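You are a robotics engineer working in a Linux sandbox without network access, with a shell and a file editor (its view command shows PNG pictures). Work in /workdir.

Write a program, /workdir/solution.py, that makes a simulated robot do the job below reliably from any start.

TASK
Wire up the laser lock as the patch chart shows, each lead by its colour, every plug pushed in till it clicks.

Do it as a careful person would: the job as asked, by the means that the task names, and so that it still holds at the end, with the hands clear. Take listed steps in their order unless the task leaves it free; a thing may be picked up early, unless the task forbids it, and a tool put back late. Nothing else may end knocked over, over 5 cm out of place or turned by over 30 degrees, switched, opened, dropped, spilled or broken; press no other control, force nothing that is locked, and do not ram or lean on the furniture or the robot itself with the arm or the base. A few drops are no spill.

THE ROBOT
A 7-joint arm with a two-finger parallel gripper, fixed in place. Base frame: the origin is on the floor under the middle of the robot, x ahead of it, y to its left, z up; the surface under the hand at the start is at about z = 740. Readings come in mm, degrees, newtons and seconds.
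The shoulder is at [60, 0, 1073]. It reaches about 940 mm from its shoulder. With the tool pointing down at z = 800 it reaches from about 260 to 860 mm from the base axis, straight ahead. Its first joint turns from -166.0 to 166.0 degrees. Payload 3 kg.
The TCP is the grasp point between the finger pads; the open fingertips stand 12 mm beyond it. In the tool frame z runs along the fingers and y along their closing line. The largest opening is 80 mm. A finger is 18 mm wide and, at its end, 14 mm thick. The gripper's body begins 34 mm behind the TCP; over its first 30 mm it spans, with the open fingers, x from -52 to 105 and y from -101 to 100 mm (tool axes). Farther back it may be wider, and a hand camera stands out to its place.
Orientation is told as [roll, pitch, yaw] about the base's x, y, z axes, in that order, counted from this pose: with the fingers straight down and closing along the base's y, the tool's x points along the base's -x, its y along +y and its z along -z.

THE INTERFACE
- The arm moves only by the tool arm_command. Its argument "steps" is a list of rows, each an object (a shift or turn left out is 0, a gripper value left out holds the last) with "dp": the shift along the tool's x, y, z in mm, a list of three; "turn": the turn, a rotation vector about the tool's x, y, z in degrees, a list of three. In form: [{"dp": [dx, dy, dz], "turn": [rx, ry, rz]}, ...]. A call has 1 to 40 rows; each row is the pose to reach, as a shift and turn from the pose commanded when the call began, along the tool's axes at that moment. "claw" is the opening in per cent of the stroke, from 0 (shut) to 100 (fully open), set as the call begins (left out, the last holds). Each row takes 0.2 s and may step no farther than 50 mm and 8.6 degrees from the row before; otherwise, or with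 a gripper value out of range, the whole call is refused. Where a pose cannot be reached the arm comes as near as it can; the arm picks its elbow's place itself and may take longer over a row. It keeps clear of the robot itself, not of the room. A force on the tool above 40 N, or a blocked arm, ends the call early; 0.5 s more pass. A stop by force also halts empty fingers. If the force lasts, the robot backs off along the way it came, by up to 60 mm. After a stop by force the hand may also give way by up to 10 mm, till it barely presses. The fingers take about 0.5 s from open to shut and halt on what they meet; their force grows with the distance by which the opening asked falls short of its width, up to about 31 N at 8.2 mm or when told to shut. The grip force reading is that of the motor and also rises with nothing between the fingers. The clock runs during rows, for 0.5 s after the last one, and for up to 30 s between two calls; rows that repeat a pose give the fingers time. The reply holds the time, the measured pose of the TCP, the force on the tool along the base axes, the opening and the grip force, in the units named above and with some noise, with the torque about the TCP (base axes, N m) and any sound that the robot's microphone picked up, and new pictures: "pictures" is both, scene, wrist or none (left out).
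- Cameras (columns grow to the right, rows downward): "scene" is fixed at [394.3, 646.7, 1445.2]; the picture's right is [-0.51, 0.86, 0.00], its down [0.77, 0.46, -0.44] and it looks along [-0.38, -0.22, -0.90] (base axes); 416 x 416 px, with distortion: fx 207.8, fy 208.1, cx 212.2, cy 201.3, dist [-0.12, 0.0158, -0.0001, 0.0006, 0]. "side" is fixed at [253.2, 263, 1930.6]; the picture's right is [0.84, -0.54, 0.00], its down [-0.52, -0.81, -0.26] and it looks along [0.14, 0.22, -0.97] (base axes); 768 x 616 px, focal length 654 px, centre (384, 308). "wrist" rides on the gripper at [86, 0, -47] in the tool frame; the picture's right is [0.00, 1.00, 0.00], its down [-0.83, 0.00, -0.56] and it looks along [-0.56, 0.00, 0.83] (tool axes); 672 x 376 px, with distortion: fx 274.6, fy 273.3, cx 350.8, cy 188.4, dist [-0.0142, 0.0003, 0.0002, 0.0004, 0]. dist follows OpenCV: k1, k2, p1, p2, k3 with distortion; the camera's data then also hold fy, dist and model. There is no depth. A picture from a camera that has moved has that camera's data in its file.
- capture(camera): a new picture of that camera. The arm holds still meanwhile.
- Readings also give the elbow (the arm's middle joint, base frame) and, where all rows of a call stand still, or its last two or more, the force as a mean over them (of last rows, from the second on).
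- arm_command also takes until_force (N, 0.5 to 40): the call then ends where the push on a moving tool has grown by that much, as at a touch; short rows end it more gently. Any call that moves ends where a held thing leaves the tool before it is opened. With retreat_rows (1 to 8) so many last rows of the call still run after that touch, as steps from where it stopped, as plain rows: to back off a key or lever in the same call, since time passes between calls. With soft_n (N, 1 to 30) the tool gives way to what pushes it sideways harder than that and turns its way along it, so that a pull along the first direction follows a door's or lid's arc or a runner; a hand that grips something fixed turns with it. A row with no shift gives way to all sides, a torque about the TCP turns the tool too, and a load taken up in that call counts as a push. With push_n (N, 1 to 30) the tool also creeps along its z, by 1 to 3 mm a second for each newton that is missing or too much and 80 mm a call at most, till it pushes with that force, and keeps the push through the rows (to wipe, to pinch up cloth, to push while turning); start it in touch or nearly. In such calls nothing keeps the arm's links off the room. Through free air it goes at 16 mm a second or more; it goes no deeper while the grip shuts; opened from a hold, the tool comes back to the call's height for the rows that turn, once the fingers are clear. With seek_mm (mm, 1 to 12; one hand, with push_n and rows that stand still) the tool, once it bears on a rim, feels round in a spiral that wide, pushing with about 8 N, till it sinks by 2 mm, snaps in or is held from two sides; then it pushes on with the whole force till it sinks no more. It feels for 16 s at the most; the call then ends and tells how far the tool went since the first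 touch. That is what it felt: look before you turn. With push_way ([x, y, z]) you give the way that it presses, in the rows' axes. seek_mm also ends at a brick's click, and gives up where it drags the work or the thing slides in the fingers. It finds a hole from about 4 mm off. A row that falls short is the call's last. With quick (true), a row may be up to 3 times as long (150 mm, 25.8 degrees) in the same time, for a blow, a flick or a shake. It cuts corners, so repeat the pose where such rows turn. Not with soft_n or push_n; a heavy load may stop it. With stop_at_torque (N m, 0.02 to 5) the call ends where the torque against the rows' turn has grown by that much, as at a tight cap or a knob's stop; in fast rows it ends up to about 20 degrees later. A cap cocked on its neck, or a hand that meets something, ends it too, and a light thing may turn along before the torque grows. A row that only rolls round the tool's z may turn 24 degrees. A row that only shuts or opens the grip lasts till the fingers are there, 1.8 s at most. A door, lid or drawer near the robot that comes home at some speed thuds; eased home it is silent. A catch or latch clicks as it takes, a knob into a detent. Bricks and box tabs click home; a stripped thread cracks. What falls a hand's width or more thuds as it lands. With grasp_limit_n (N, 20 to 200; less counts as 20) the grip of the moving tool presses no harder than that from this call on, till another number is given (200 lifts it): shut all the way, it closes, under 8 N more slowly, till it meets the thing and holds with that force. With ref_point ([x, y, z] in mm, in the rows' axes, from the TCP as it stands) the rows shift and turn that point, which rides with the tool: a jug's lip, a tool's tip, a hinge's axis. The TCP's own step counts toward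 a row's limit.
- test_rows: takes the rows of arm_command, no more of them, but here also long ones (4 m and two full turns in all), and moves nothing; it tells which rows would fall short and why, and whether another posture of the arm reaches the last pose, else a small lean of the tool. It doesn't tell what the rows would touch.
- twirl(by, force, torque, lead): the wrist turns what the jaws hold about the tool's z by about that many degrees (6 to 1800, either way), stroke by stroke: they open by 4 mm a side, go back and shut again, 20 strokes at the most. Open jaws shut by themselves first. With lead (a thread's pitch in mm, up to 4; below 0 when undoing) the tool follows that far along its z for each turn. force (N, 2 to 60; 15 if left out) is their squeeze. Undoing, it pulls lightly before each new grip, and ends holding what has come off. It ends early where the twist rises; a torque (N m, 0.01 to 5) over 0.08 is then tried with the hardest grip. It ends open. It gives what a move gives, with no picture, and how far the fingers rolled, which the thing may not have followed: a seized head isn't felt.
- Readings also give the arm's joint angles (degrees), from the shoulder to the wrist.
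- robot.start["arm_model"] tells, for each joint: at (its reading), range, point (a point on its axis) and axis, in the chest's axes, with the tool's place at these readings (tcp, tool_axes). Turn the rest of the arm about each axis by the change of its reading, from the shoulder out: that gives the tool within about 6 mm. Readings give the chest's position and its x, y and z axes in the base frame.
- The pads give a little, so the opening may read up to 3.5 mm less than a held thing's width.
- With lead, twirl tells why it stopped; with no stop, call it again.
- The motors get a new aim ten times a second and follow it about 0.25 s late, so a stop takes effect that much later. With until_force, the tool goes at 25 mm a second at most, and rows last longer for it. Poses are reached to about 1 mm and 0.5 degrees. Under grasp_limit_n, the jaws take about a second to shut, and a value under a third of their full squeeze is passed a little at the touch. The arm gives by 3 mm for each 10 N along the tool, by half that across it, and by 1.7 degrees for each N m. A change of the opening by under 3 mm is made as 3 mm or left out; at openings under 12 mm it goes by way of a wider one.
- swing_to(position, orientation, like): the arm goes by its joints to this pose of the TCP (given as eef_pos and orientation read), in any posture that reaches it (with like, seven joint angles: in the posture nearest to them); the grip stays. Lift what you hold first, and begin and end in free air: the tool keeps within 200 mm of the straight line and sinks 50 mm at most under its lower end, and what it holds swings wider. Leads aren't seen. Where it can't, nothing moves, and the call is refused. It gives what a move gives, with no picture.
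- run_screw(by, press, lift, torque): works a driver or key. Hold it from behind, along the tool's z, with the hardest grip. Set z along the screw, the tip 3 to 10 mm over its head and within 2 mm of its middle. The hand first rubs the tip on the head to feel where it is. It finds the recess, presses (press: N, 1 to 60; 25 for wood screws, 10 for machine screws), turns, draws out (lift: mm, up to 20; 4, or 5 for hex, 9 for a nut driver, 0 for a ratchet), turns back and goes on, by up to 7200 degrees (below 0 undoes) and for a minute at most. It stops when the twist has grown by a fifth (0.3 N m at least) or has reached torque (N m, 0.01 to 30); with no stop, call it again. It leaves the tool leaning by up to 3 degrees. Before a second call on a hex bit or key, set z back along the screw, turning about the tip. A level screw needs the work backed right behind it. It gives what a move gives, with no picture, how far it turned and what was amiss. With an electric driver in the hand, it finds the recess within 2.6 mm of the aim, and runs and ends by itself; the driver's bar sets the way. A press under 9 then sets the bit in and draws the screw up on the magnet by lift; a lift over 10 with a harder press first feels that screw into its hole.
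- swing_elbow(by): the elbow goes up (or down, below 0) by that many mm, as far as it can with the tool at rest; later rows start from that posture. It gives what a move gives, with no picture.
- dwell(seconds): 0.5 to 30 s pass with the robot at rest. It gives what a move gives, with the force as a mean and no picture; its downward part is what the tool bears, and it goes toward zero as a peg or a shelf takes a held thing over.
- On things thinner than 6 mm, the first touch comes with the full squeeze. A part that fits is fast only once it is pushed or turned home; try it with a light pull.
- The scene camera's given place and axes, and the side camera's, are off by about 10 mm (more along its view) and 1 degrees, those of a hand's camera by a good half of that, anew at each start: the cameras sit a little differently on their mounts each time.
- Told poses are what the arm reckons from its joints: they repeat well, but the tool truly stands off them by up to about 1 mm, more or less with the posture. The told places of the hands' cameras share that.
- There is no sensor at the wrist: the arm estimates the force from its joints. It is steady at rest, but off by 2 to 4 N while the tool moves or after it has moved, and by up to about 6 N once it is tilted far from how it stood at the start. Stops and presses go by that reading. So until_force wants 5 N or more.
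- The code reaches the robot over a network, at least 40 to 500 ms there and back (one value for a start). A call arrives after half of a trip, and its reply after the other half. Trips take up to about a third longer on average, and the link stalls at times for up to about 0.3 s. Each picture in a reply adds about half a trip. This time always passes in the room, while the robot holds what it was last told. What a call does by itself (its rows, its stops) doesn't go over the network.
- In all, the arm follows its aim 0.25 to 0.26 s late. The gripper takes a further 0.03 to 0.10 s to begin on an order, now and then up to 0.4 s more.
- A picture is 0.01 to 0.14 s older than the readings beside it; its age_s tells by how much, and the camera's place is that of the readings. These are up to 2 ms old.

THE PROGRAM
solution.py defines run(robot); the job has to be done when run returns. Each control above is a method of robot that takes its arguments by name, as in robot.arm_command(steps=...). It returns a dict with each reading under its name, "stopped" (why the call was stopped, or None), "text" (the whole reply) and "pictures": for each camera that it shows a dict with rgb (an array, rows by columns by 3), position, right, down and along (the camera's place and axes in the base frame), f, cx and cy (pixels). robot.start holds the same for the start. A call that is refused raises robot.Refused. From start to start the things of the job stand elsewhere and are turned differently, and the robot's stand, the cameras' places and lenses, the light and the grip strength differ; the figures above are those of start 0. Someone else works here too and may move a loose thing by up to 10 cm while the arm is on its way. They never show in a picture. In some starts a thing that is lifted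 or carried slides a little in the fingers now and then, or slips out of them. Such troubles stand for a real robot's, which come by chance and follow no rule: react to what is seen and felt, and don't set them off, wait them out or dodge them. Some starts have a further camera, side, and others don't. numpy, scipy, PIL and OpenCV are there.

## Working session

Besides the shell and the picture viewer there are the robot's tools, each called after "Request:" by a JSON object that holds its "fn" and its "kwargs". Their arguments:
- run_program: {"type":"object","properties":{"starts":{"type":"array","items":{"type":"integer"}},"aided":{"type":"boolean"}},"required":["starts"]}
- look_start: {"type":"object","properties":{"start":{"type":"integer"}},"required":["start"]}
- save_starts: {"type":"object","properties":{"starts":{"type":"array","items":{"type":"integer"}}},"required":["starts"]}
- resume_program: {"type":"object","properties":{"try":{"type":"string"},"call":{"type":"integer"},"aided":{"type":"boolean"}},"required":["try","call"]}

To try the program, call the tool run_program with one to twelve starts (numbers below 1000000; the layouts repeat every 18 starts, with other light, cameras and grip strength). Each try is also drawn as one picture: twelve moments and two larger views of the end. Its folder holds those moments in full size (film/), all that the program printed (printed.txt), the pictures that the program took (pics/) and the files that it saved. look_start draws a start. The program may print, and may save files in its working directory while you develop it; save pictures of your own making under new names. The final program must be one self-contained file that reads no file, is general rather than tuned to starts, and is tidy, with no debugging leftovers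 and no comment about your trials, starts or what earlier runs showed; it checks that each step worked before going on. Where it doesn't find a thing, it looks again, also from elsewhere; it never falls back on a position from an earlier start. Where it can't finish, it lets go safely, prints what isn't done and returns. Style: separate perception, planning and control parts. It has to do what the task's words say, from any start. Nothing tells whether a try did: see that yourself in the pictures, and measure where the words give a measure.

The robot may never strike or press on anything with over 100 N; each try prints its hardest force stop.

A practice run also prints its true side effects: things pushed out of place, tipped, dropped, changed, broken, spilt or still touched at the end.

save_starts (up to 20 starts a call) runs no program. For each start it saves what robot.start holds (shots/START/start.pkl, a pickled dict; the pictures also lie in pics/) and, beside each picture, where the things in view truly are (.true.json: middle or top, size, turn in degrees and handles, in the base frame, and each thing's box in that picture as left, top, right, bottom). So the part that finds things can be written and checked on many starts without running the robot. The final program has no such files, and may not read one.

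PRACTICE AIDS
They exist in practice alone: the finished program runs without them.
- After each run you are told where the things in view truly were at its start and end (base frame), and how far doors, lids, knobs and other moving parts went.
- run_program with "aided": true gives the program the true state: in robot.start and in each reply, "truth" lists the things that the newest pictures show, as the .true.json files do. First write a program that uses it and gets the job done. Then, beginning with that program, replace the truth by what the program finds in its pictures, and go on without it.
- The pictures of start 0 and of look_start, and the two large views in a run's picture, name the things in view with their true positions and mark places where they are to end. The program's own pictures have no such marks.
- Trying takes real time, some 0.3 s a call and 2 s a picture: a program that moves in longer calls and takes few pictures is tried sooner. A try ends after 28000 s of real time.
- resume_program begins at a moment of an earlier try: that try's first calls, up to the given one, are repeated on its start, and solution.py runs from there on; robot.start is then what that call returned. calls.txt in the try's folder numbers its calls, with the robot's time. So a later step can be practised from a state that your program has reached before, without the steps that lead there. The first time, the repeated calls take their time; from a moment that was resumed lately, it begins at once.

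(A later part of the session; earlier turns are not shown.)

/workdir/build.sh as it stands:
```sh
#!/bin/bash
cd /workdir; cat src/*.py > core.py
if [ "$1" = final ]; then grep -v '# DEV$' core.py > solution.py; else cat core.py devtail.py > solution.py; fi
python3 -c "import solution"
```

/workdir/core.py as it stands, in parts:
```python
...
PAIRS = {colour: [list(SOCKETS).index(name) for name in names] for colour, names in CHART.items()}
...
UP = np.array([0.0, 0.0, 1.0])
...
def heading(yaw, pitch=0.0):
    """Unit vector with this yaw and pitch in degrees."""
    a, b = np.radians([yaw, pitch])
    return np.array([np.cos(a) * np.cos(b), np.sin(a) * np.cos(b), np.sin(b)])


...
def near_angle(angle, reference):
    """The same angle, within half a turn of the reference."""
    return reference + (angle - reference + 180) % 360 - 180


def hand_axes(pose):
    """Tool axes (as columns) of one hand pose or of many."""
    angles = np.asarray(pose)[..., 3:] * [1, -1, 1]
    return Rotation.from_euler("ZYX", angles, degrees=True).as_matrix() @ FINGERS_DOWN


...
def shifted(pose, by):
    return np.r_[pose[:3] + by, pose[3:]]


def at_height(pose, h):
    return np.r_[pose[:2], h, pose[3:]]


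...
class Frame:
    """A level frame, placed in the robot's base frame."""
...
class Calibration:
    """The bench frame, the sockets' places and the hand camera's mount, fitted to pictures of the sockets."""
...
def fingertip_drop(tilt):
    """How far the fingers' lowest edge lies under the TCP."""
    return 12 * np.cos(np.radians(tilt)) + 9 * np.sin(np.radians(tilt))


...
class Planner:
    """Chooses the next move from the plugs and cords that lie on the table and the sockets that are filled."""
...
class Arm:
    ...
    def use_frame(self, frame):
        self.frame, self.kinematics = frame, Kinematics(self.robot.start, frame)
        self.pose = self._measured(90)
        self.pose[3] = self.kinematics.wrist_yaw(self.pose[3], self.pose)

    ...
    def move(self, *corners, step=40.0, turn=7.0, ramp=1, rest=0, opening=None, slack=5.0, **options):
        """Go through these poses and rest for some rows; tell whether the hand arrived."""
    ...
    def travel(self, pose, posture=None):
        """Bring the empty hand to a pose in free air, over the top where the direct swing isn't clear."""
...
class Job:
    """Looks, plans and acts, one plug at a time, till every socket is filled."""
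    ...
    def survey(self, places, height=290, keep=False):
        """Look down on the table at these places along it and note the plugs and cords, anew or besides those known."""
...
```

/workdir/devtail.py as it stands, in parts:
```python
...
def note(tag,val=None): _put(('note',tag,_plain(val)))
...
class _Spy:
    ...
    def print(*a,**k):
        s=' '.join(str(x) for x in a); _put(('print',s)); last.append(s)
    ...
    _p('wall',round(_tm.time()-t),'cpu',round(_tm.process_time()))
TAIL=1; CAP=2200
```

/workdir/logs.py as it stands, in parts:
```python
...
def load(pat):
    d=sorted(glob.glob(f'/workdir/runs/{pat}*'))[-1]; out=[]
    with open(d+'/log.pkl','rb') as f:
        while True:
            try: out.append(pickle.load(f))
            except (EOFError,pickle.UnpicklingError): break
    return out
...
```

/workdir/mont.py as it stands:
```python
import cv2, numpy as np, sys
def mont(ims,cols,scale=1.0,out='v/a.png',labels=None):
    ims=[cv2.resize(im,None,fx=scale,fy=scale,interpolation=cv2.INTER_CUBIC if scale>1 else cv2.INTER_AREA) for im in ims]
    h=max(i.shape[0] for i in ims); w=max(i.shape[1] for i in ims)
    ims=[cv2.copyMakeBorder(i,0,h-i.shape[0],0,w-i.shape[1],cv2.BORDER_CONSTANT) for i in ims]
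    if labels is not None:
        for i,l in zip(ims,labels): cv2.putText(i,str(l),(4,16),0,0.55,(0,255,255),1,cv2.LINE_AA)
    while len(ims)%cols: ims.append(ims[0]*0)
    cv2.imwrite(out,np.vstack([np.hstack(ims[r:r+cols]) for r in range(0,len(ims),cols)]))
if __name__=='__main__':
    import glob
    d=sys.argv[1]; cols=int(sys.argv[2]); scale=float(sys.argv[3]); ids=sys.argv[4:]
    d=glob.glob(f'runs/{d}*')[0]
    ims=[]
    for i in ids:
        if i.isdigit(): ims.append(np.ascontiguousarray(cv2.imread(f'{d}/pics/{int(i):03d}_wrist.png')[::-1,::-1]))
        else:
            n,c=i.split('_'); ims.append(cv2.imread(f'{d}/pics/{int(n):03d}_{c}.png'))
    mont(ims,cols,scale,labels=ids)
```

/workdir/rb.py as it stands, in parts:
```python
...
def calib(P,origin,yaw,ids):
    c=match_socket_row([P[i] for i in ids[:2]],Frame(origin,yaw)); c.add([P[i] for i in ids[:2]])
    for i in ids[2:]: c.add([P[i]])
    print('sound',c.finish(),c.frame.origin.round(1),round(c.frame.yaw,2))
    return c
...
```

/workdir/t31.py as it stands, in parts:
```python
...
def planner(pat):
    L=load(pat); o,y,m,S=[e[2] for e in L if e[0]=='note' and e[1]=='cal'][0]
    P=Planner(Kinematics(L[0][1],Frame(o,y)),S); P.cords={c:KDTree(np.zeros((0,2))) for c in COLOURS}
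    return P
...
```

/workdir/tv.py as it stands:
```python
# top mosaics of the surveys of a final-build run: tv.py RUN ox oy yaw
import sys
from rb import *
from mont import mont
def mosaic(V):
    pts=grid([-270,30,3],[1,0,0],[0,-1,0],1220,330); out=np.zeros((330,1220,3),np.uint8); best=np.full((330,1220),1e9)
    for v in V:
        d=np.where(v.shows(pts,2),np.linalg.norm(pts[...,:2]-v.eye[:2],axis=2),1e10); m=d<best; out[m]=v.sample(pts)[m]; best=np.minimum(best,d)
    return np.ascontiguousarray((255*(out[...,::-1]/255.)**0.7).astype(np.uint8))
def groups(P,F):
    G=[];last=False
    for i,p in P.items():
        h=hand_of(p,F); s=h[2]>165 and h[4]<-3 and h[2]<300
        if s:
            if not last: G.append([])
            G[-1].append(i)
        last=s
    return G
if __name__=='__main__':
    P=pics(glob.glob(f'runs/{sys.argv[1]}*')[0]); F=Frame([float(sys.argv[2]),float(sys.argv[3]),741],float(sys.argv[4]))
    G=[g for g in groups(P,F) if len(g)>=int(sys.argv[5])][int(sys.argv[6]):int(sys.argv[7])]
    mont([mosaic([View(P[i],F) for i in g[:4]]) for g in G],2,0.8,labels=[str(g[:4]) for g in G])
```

View /workdir/v/a.png

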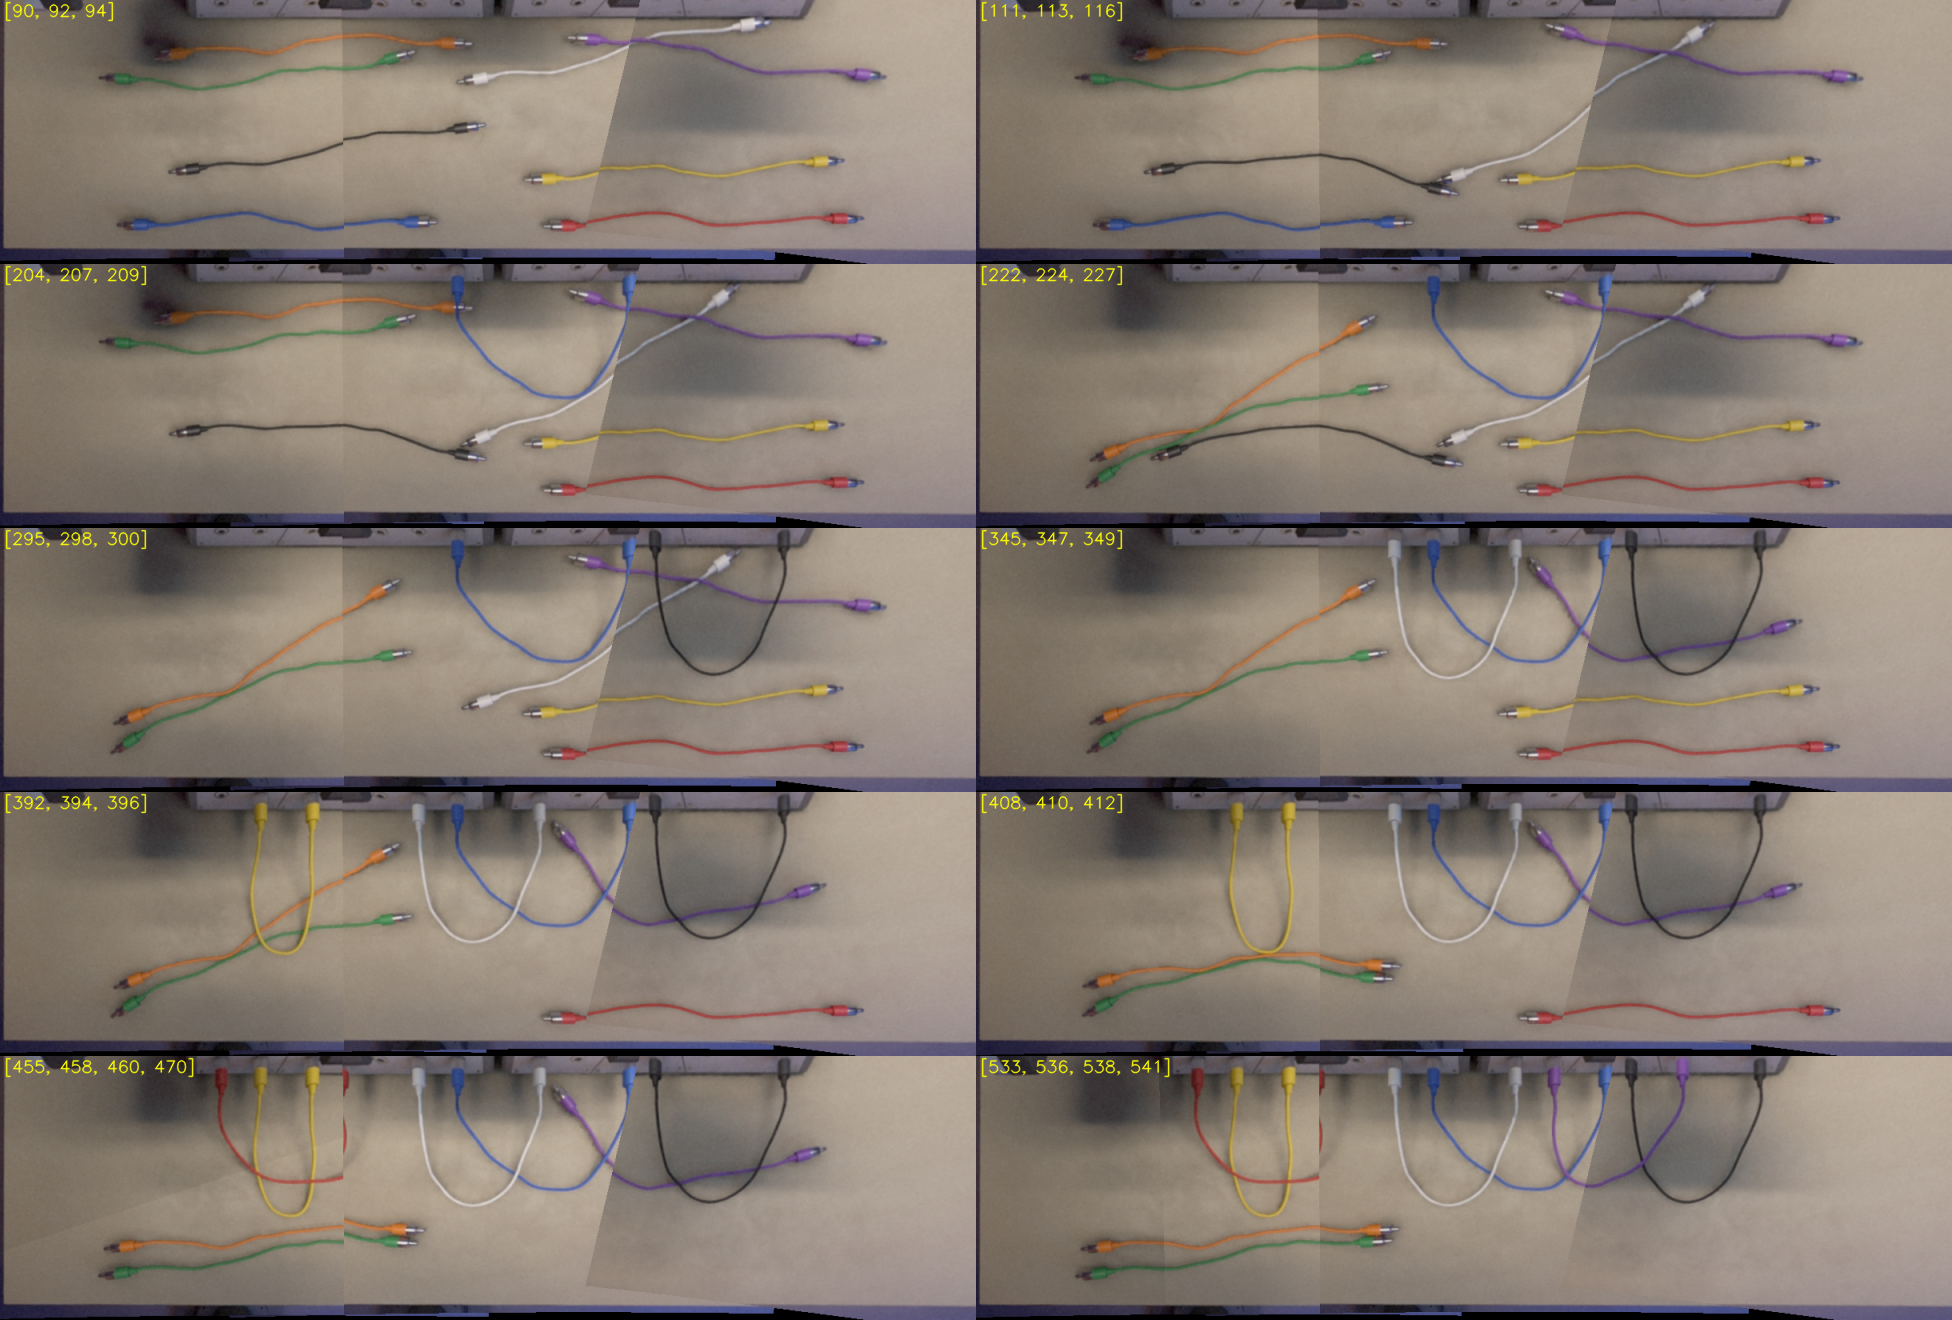

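```bash
cd /workdir && cat mk_resume.py; cat exp_lay.py | head -50; cat exp_stress.py; ls -la runs/025_start220 runs/025_start220/film; cat pl.py cs.py cl.py
```

```text
import sys
from data import *
pat,n,col,chunk=sys.argv[1],int(sys.argv[2]),sys.argv[3],int(sys.argv[4])
L=load(pat); o,y,m,S=[e[2] for e in L if e[0]=='note' and e[1]=='cal'][0]; F=Frame(o,y)
C={e[1]:e for e in L if e[0]=='call'}
r=C[n][4]; A=F.axes.T@Rotation.from_euler('xyz',r['orientation'],degrees=True).as_matrix()@FINGERS_DOWN; p=F.local(r['eef_pos'])
P=[hand_pose(p+A@s['dp'],A@Rotation.from_rotvec(s['turn'],degrees=True).as_matrix()).round(2).tolist() for s in C[n+1][3]['steps']]
start=[e for e in L if e[0]=='start'][0][1]
open('solution.py','w').write(open('core.py').read()+f'''
def run(robot):
    np.set_printoptions(suppress=True,precision=0)
    robot.start.setdefault('arm_model',{start['arm_model']!r})
    arm=Arm(robot); F=Frame({list(map(float,o))},{float(y)}); arm.use_frame(F); arm.opening=0
    P=np.array({P})
    for k in range(0,len(P),{chunk}):
        arm._settle(robot.arm_command(steps=arm._rows(P[k:k+{chunk}])),P[min(k+{chunk},len(P))-1])
        print(arm.pose,[(F.local(t['centre']).round(),t.get('tilt'),round(t['yaw']-F.yaw)) for t in arm.reply['truth'] if t['name']=='{col} plug' and np.linalg.norm(F.local(t['centre'])-arm.pose[:3])>40])
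''')

def run(robot):
    job = Job(robot); job.find_bench(); c=job.calibration
    note("cal", (c.frame.origin, c.frame.yaw, c.mount, c.sockets))
    P, arm = job.planner, job.arm
    job.survey_table(0)
    carry=None
    for col in ('red','blue','yellow','white'):
        for plug,grasp in P._takeable(col):
            carry=carry or P.first_carry(plug,grasp)
    job.pick(carry); col=carry.plug.colour
    robot.capture(camera='scene')
    rng=np.random.default_rng(int(abs(c.frame.origin[0])*10))
    start=carry.grasp; side=0
    for k in range(25):
        V=(k+int(abs(c.frame.origin[0])))%5
        last=side
        for _ in range(30):
            socket=int(rng.integers(3,15)); side=int(rng.choice([-1,1])); lane=160
            if side==last and rng.random()<0.7: continue
            landing=P.sockets[socket]*[1,0,0]+[side*np.sqrt(350**2-lane**2),-lane,0]
            if not -50<landing[0]<800: continue
            entry=P.entry_path(socket); lay=P._laying(landing,entry[0],near_angle(bearing(entry[0][:2]-landing[:2]),90))
            lift=P._lifting(start,-100)
            if k: lift[1][0]+=last*100; lift[1][1]=-195; lift[1][3]=90+last*95
            if arm.shortfall(*lift,*lay,entry[0]) is None: break
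        else: continue
        arm.move(*lift,step=22,ramp=6,slack=30)
        arm.move(lay[0],step=30,ramp=6,rest=1,slack=30)
        H=lambda h:at_height(lay[1],h)
        if V in (0,3): arm.move(H(332),step=15,ramp=2,rest=5,slack=30)
        if V==1:
            arm.move(H(332),step=15,ramp=2,rest=3,slack=30); arm.move(H(347),step=1.2,slack=30); arm.move(H(332),step=3,rest=2,slack=30)
        if V in (2,4):
            arm.move(H(350),step=15,ramp=2,slack=30); arm.move(H(333),step=0.8,rest=1,slack=30)
        T=[c.frame.local(t['centre']) for t in arm.reply['truth'] if t['name']==col+' plug']
        rest=[shifted(p,-d*UP) for p,d in zip(lay[2:],(11,12,12,5,0) if V>2 else (0,)*5)]
        arm.move(*rest,entry[0],step=18,ramp=2,slack=30)
        T2=[c.frame.local(t['centre']) for t in arm.reply['truth'] if t['name']==col+' plug']
        if len(T)==2==len(T2):
            line=entry[0][:3]-landing; line[2]=0; line/=np.linalg.norm(line); sd=np.array([-line[1],line[0],0]); sd*=np.sign(sd[1])
            d=min(T,key=lambda p:p[2])-landing; e=max(T2,key=lambda p:np.linalg.norm(p-arm.pose[:3]))-landing
            print('LAY',V,side,round(d@line),round(d@sd),round(d[2]),round(e@line),round(e@sd),round(e[2]),round(lay[0][3]-lift[1][3]),round(lay[0][0]-lift[1][0]))
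        else: print('no truth')
        start=arm.pose
        if not arm.holding: break

_pick,_gf=Job.pick,Job.grasp_for
_N=[0,0]
def pick(self,carry):
    _N[0]+=1; _N[1]=0
    if _N[0]%4==0 and carry.plug.at[1]<-135 and carry.socket is not None:
        _N[1]=(6,-6,10,-9,4,13,-4)[(_N[0]//3+int(abs(self.calibration.frame.origin[0])))%7]; print('  STRESS',_N[1])
    return _pick(self,carry)
def grasp_for(self,plug,carry):
    g=_gf(self,plug,carry); g[4]+=_N[1]; g[2]=max(g[2],fingertip_drop(g[4])+1.5); return g
Job.pick,Job.grasp_for=pick,grasp_for
_sl=Job.start_lead
_T=[0]
def start_lead(self,again):
    f=self.planner.filled
    if len(f)>=2*(1+int(abs(self.calibration.frame.origin[0]))%6) and not _T[0]:
        _T[0]=1
        return self.take_out(list(self.far_plugs)[-1])
    return _sl(self,again)
Job.start_lead=start_lead
runs/025_start220:
total 1236
drwxr-xr-x   4 agent agent    4096 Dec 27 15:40 .
drwxr-xr-x 133 agent agent    4096 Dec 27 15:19 ..
-rw-r--r--   1 agent agent   13933 Jan  1  1970 calls.txt
drwxr-xr-x   2 agent agent    4096 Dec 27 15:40 film
-rw-r--r--   1 agent agent 1125973 Jan  1  1970 film.png
drwxr-xr-x   2 agent agent   12288 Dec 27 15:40 pics
-rw-r--r--   1 agent agent     598 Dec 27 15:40 printed.txt
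-rw-r--r--   1 agent agent   92510 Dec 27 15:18 solution.py

runs/025_start220/film:
total 2208
drwxr-xr-x 2 agent agent   4096 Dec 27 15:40 .
drwxr-xr-x 4 agent agent   4096 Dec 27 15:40 ..
-rw-r--r-- 1 agent agent 201610 Jan  1  1970 00_0s.png
-rw-r--r-- 1 agent agent 183630 Jan  1  1970 01_35s.png
-rw-r--r-- 1 agent agent 181289 Jan  1  1970 02_90s.png
-rw-r--r-- 1 agent agent 181018 Jan  1  1970 03_133s.png
-rw-r--r-- 1 agent agent 181735 Jan  1  1970 04_198s.png
-rw-r--r-- 1 agent agent 184239 Jan  1  1970 05_282s.png
-rw-r--r-- 1 agent agent 182545 Jan  1  1970 06_448s.png
-rw-r--r-- 1 agent agent 180403 Jan  1  1970 07_624s.png
-rw-r--r-- 1 agent agent 185295 Jan  1  1970 08_768s.png
-rw-r--r-- 1 agent agent 178243 Jan  1  1970 09_900s.png
-rw-r--r-- 1 agent agent 184807 Jan  1  1970 10_1116s.png
-rw-r--r-- 1 agent agent 199051 Jan  1  1970 11_1248s.png
import sys,glob
from logs import *
for pat in sys.argv[1:]:
  for d in sorted(glob.glob(f'runs/{pat}*')):
    n=0; print('==',d)
    for e in load(d[5:]):
        if e[0] in('call','refused'): n=e[1]
        if e[0]=='print': print(n,e[1].replace('array','').replace('np.float64','').replace('  ',' ').replace('. ',' ').replace('plug ','')[:170])
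        if e[0]=='refused': print(n,'refused',e[2],e[4][:50])
# cs.py run a-b ...: call summaries
from data import *
import sys
np.set_printoptions(suppress=True,linewidth=220,precision=0)
L=load(sys.argv[1]); c=[e[2] for e in L if e[0]=='note' and e[1]=='cal']; F=Frame(*c[0][:2]) if c else Frame()
R=[tuple(map(int,(a.split('-')*2)[:2])) for a in sys.argv[2:]]
for e in L:
    if e[0]=='call' and any(a<=e[1]<=b for a,b in R):
        r=e[4]
        if 'eef_pos' not in r: print(e[1],e[2]); continue
        p=hand_pose(F.local(r['eef_pos']),F.axes.T@Rotation.from_euler('xyz',r['orientation'],degrees=True).as_matrix()@FINGERS_DOWN)
        kw={k:v for k,v in e[3].items() if k not in('steps','like','position','orientation')}
        extra=[l for l in r['text'].split('\n') if 'short' in l or 'note' in l]
        print(e[1],e[2][:5],len(e[3].get('steps',[])),r['time_s'],p.round(1),np.array(r['joint angles']).round(),r['width'],(np.array(r['contact_force'])@F.axes).round(),kw or '',r.get('heard') or '',(r['stopped'] or '')[:60],extra or '')
# cl.py run cols scale n n n : wrist pictures (upright) of calls
from data import *
from mont import mont
import sys
L=load(sys.argv[1]); P={e[1]:e[4] for e in L if e[0]=='call' and 'wrist' in e[4]['pictures']}
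ns=[]
for a in sys.argv[4:]:
    lo,hi=(a.split('-')*2)[:2] if '-' in a else (a,a); ns+=[n for n in P if int(lo)<=n<=int(hi)]
mont([gam(pic(P[n])['rgb'])[::-1,::-1].copy() for n in ns],int(sys.argv[2]),float(sys.argv[3]),labels=ns)
```

```bash
cd /workdir && cat > mkx.py <<'E'
# mkx.py calib.pkl start tail.py : solution.py for a resume experiment (dev logging), Job set up from a stored calibration
import sys,pickle,subprocess
from rb import *
c=pickle.load(open(sys.argv[1],'rb')); st=pickle.load(open(f'shots/{sys.argv[2]}/start.pkl','rb'))
subprocess.run('cat src/*.py > core.py',shell=True)
head=f'''
def setup(robot,filled,opening=23):
    np.set_printoptions(suppress=True,precision=1)
    robot.start.setdefault('arm_model',{st['arm_model']!r})
    job=Job(robot); c=job.calibration=Calibration(Frame({list(map(float,c.frame.origin))},{float(c.frame.yaw)}),np.array({list(map(float,c.mount))}))
    c.sockets=np.array({c.sockets.tolist()}); job.arm.use_frame(c.frame); job.arm.opening=opening
    job.planner=Planner(job.arm.kinematics,c.sockets); job.planner.filled=set(filled)
    note("cal", (c.frame.origin, c.frame.yaw, c.mount, c.sockets))
    return job
'''
open('solution.py','w').write(open('core.py').read()+head+open(sys.argv[3]).read()+open('devtail.py').read().replace('TAIL=1; CAP=2200','TAIL=60; CAP=4000'))
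E
cat > x1.py <<'E'
def run(robot):
    job=setup(robot,set(range(16))-set(PAIRS['green'])-set(PAIRS['orange'])); arm,P=job.arm,job.planner
    def look():
        job.survey([(-20,-140),(280,-140)]); print([(p.colour,p.at[:2].round().tolist(),round(p.yaw)) for p in sorted(P.plugs,key=lambda p:(p.colour,p.at[0]))])
    look()
    for colour,end,dist,extra,yaw in (('orange',1,50,0,90),('orange',0,50,0.7,90),('green',0,50,0,90),('orange',1,50,0,0),('orange',1,-40,0,90)):
        p=sorted([p for p in P.plugs if p.colour==colour],key=lambda p:p.at[0])[end]
        o=min([q for q in P.plugs if q.colour!=colour],key=lambda q:np.linalg.norm(q.at-p.at))
        side=heading(p.yaw+90); side*=np.sign(side@(p.at-o.at))
        pose=np.array([*(p.at-8*heading(p.yaw)+(2 if yaw==90 else 7)*side)[:2],25,near_angle(2*p.yaw,0)/2+yaw,0,0])
        arm.travel(at_height(pose,140)); arm.move(at_height(pose,130),opening=0,rest=2)
        arm.move(at_height(pose,31),rest=1,step=20); f0=arm.force
        arm.move(at_height(pose,21),step=0.7,until_force=6); print('down',arm.pose[2].round(1),arm.force-f0,arm.reply['stopped'])
        here=shifted(arm.pose,-extra*UP)
        arm.move(here,shifted(here,dist*heading(p.yaw)),step=4,until_force=15,pictures='wrist'); print('drag',arm.pose,arm.force-f0,arm.reply['stopped'])
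        arm.move(shifted(arm.pose,15*UP),at_height(arm.pose,150))
        look()
E
python3 mkx.py c214.pkl 214 x1.py && python3 -c "import solution"
```

```text
(no output)
```

Request:
{"fn": "resume_program", "kwargs": {"try": "025_start214", "call": 474}}

```text
start 214: the program ran to its end; ended at 1237 s after 60 calls; force stops 1, the hardest at 40 N; side effects: none; picture: runs/027_start214/film.png
truly, at the start (base frame, mm): red coaxial lead middle [502.0, 416.0, 743.0]; red plug middle [325.0, 411.0, 746.0], turned -88.0 degrees; red plug middle [678.0, 419.0, 746.0], turned 90.0 degrees; yellow coaxial lead middle [479.0, 475.0, 743.0]; yellow plug middle [303.0, 466.0, 746.0], turned 93.0 degrees; yellow plug middle [655.0, 486.0, 746.0], turned -86.0 degrees; green coaxial lead middle [-42.0, 588.0, 743.0]; green plug middle [132.0, 610.0, 746.0], turned 105.0 degrees; white coaxial lead middle [397.0, 617.0, 743.0]; white plug middle [224.0, 583.0, 746.0], turned -80.0 degrees; white plug middle [570.0, 647.0, 746.0], turned 97.0 degrees; blue coaxial lead middle [-19.0, 415.0, 743.0]; blue plug middle [157.0, 415.0, 746.0], turned 89.0 degrees; purple coaxial lead middle [529.0, 610.0, 744.0]; purple plug middle [355.0, 630.0, 746.0], turned -95.0 degrees; purple plug middle [704.0, 587.0, 746.0], turned 83.0 degrees
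truly, at the end (base frame, mm): red coaxial lead middle [-5.0, 561.0, 762.0]; red plug middle [-98.0, 641.0, 781.0], turned 12.0 degrees; red plug middle [88.0, 641.0, 780.0], turned -176.0 degrees; yellow coaxial lead middle [-24.0, 550.0, 757.0]; yellow plug middle [-5.0, 641.0, 780.0], turned 1.0 degrees; yellow plug middle [-58.0, 641.0, 780.0], turned -146.0 degrees; green coaxial lead middle [-45.0, 443.0, 743.0]; green plug middle [131.0, 459.0, 747.0], turned -85.0 degrees; white coaxial lead middle [226.0, 552.0, 758.0]; white plug middle [292.0, 641.0, 780.0], turned 170.0 degrees; white plug middle [168.0, 641.0, 780.0], turned 0.0 degrees; blue coaxial lead middle [304.0, 560.0, 757.0]; blue plug middle [385.0, 641.0, 780.0], turned -178.0 degrees; blue plug middle [208.0, 641.0, 780.0], turned -1.0 degrees; purple coaxial lead middle [419.0, 561.0, 760.0]; purple plug middle [518.0, 641.0, 780.0], turned -1.0 degrees
[('green', [-121.0, -230.0], 187), ('green', [234.0, -195.0], 3), ('orange', [-114.0, -199.0], 187), ('orange', [241.0, -181.0], 1)]
down 23.6 [ 1.  -0.   4.2] None
drag [ 265.  -177.8   23.5   91.1   -0.1   -0.2] [-0.6  0.5  5.4] stopped in row 10: the force on the tool changed by as much as was asked; the commanded pose now lies on the row's line, as far along as the tool got
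[('green', [-121.0, -231.0], 188), ('green', [234.0, -194.0], 2), ('orange', [-98.0, -194.0], 186), ('orange', [257.0, -177.0], 3)]
down 24.1 [-0.1  1.6  0. ] stopped in row 15: the force on the tool changed by as much as was asked; the commanded pose now lies on the row's line, as far along as the tool got
drag [-140.2 -196.6   24.1   96.3    0.1    0.1] [0.4 1.3 3.9] None
[('green', [-121.0, -230.0], 188), ('green', [233.0, -194.0], 3), ('orange', [-117.0, -194.0], 180), ('orange', [238.0, -177.0], 6)]
down 24.2 [0.1 1.1 0.1] stopped in row 14: the force on the tool changed by as much as was asked; the commanded pose now lies on the row's line, as far along as the tool got
drag [-162.5 -238.4   24.1   98.4   -0.1   -0.1] [ 0.6 -1.1 -2.6] None
[('green', [-123.0, -229.0], 187), ('green', [232.0, -193.0], 4), ('orange', [-116.0, -194.0], 182), ('orange', [238.0, -176.0], 4)]
down 23.6 [ 0.8 -0.9  4.5] None
drag [ 239.7 -168.8   23.6    3.7    0.1    0. ] [ 1.8 -1.1  1.3] stopped in row 5: the force on the tool passed its limit at 40 N (the readings are from after the stop); the commanded pose is now the measured one
[('green', [-123.0, -229.0], 188), ('green', [232.0, -193.0], 4), ('orange', [-113.0, -193.0], 185), ('orange', [243.0, -177.0], 5)]
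down 23.8 [-1.1 -0.4  1.7] stopped in row 15: the force on the tool changed by as much as was asked; the commanded pose now lies on the row's line, as far along as the tool got
drag [ 194.8 -179.4   23.5   95.2    0.1    0.1] [-1.8  0.   0.3] None
[('green', [-123.0, -230.0], 187), ('green', [232.0, -193.0], 5), ('orange', [-113.0, -194.0], 185), ('orange', [241.0, -178.0], 6)]
wall 64 cpu 4
```

```bash
cd /workdir; cat > x1.py <<'E'
def run(robot):
    job=setup(robot,set(range(16))-set(PAIRS['green'])-set(PAIRS['orange'])); arm,P=job.arm,job.planner
    def look():
        job.survey([(-20,-140),(280,-140)]); print([(p.colour,p.at[:2].round().tolist(),round(p.yaw)) for p in sorted(P.plugs,key=lambda p:(p.colour,p.at[0]))])
    look()
    for colour,end,dist,tilt,clear in (('orange',1,55,0,2.5),('orange',0,55,0,2.5),('green',1,55,8,2.5),('green',0,55,8,2.5),('orange',1,55,15,2),('green',1,55,0,3.5)):
        p=sorted([p for p in P.plugs if p.colour==colour],key=lambda p:p.at[0])[end]
        o=min([q for q in P.plugs if q.colour!=colour],key=lambda q:np.linalg.norm(q.at-p.at))
        side=heading(p.yaw+90); side*=np.sign(side@(p.at-o.at))
        pose=np.array([0,0,0,near_angle(2*p.yaw,0)/2+90,tilt,0])
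        pose[:3]=p.at+(22+14+5)*heading(p.yaw)+4*side-12*hand_axes(pose)[:,2]; pose[2]=fingertip_drop(tilt)+clear
        arm.travel(at_height(pose,140)); arm.move(at_height(pose,130),opening=0,rest=2)
        arm.move(shifted(pose,16*UP),rest=1,step=20); f0=arm.force
        arm.move(pose,step=3,until_force=8); print('down',(arm.pose-pose)[2].round(1),arm.force-f0,arm.reply['stopped'])
        arm.move(shifted(pose,-(dist+5)*heading(p.yaw)),step=5,until_force=12,pictures='wrist'); print('push',arm.pose,arm.force-f0,arm.reply['stopped'])
        arm.move(shifted(arm.pose,5*heading(p.yaw)),shifted(arm.pose,8*heading(p.yaw)+25*UP),at_height(arm.pose,150))
        look()
E
python3 mkx.py c214.pkl 214 x1.py && python3 -c "import solution"
```

```text
(no output)
```

Request:
{"fn": "resume_program", "kwargs": {"try": "025_start214", "call": 474}}

```text
start 214: the program ran to its end; ended at 1255 s after 71 calls; force stops 0; side effects: none; picture: runs/028_start214/film.png
truly, at the start (base frame, mm): red coaxial lead middle [502.0, 416.0, 743.0]; red plug middle [325.0, 411.0, 746.0], turned -88.0 degrees; red plug middle [678.0, 419.0, 746.0], turned 90.0 degrees; yellow coaxial lead middle [479.0, 475.0, 743.0]; yellow plug middle [303.0, 466.0, 746.0], turned 93.0 degrees; yellow plug middle [655.0, 486.0, 746.0], turned -86.0 degrees; green coaxial lead middle [-42.0, 588.0, 743.0]; green plug middle [132.0, 610.0, 746.0], turned 105.0 degrees; white coaxial lead middle [397.0, 617.0, 743.0]; white plug middle [224.0, 583.0, 746.0], turned -80.0 degrees; white plug middle [570.0, 647.0, 746.0], turned 97.0 degrees; blue coaxial lead middle [-19.0, 415.0, 743.0]; blue plug middle [157.0, 415.0, 746.0], turned 89.0 degrees; purple coaxial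 lead middle [529.0, 610.0, 744.0]; purple plug middle [355.0, 630.0, 746.0], turned -95.0 degrees; purple plug middle [704.0, 587.0, 746.0], turned 83.0 degrees
truly, at the end (base frame, mm): red coaxial lead middle [-5.0, 561.0, 762.0]; red plug middle [-98.0, 641.0, 781.0], turned 12.0 degrees; red plug middle [88.0, 641.0, 780.0], turned -176.0 degrees; yellow coaxial lead middle [-24.0, 551.0, 757.0]; yellow plug middle [-5.0, 641.0, 780.0], turned 1.0 degrees; yellow plug middle [-58.0, 641.0, 780.0], turned -149.0 degrees; green coaxial lead middle [-84.0, 445.0, 743.0]; green plug middle [-252.0, 402.0, 747.0], turned 93.0 degrees; green plug middle [85.0, 464.0, 746.0], turned -100.0 degrees; white coaxial lead middle [226.0, 552.0, 758.0]; white plug middle [292.0, 641.0, 780.0], turned 170.0 degrees; white plug middle [168.0, 641.0, 780.0], turned 0.0 degrees; blue coaxial lead middle [304.0, 560.0, 757.0]; blue plug middle [385.0, 641.0, 780.0], turned -178.0 degrees; blue plug middle [208.0, 641.0, 780.0], turned -1.0 degrees; purple coaxial lead middle [419.0, 561.0, 760.0]
[('green', [-121.0, -230.0], 188), ('green', [234.0, -194.0], 4), ('orange', [-114.0, -199.0], 186), ('orange', [241.0, -180.0], 2)]
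down -0.1 [-0.7  3.9 -1.1] None
push [ 221.5 -177.1   14.7   92.3   -0.    -0.2] [ 1.8  0.9 -1.5] None
[('green', [-121.0, -230.0], 188), ('green', [234.0, -194.0], 2), ('orange', [-157.0, -200.0], 171), ('orange', [188.0, -178.0], -6)]
down -0.3 [-1.  -0.2 -3.5] None
push [-137.1 -198.8   14.7   80.9   -0.     0.1] [-2.3  0.5 -3. ] None
[('green', [-120.0, -231.0], 186), ('green', [234.0, -194.0], 2), ('orange', [-111.0, -197.0], 189), ('orange', [243.0, -157.0], 7)]
down -0.4 [1.6 2.3 1.8] None
push [ 215.  -200.9   15.9   91.5    7.7    0.3] [-0.8  2.6  1.7] None
[('green', [-162.0, -240.0], 189), ('green', [193.0, -203.0], 9), ('orange', [-111.0, -197.0], 190), ('orange', [243.0, -157.0], 8)]
down 0.6 [-0.5  0.9  1.9] None
push [-142.2 -244.4   15.6   99.6    8.2   -0.1] [ 0.7  1.7 -0.1] None
[('green', [-107.0, -235.0], 183), ('green', [236.0, -203.0], 348), ('orange', [-111.0, -197.0], 189), ('orange', [243.0, -157.0], 7)]
down 0.1 [-1.8 -0.1 -0.1] None
push [ 223.9 -159.3   15.1   97.3   14.9   -0.2] [-1.3  0.1 -0.8] None
[('green', [-107.0, -235.0], 183), ('green', [236.0, -203.0], 347), ('orange', [-152.0, -198.0], 167), ('orange', [190.0, -162.0], 4)]
down -0.5 [-1.6 -0.4  1.6] None
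push [ 216.9 -201.8   16.3   77.1   -0.     0. ] [-1.9  1.2  1.1] None
[('green', [-155.0, -250.0], 188), ('green', [186.0, -189.0], 350), ('orange', [-157.0, -196.0], 173), ('orange', [192.0, -161.0], 7)]
wall 82 cpu 4
```

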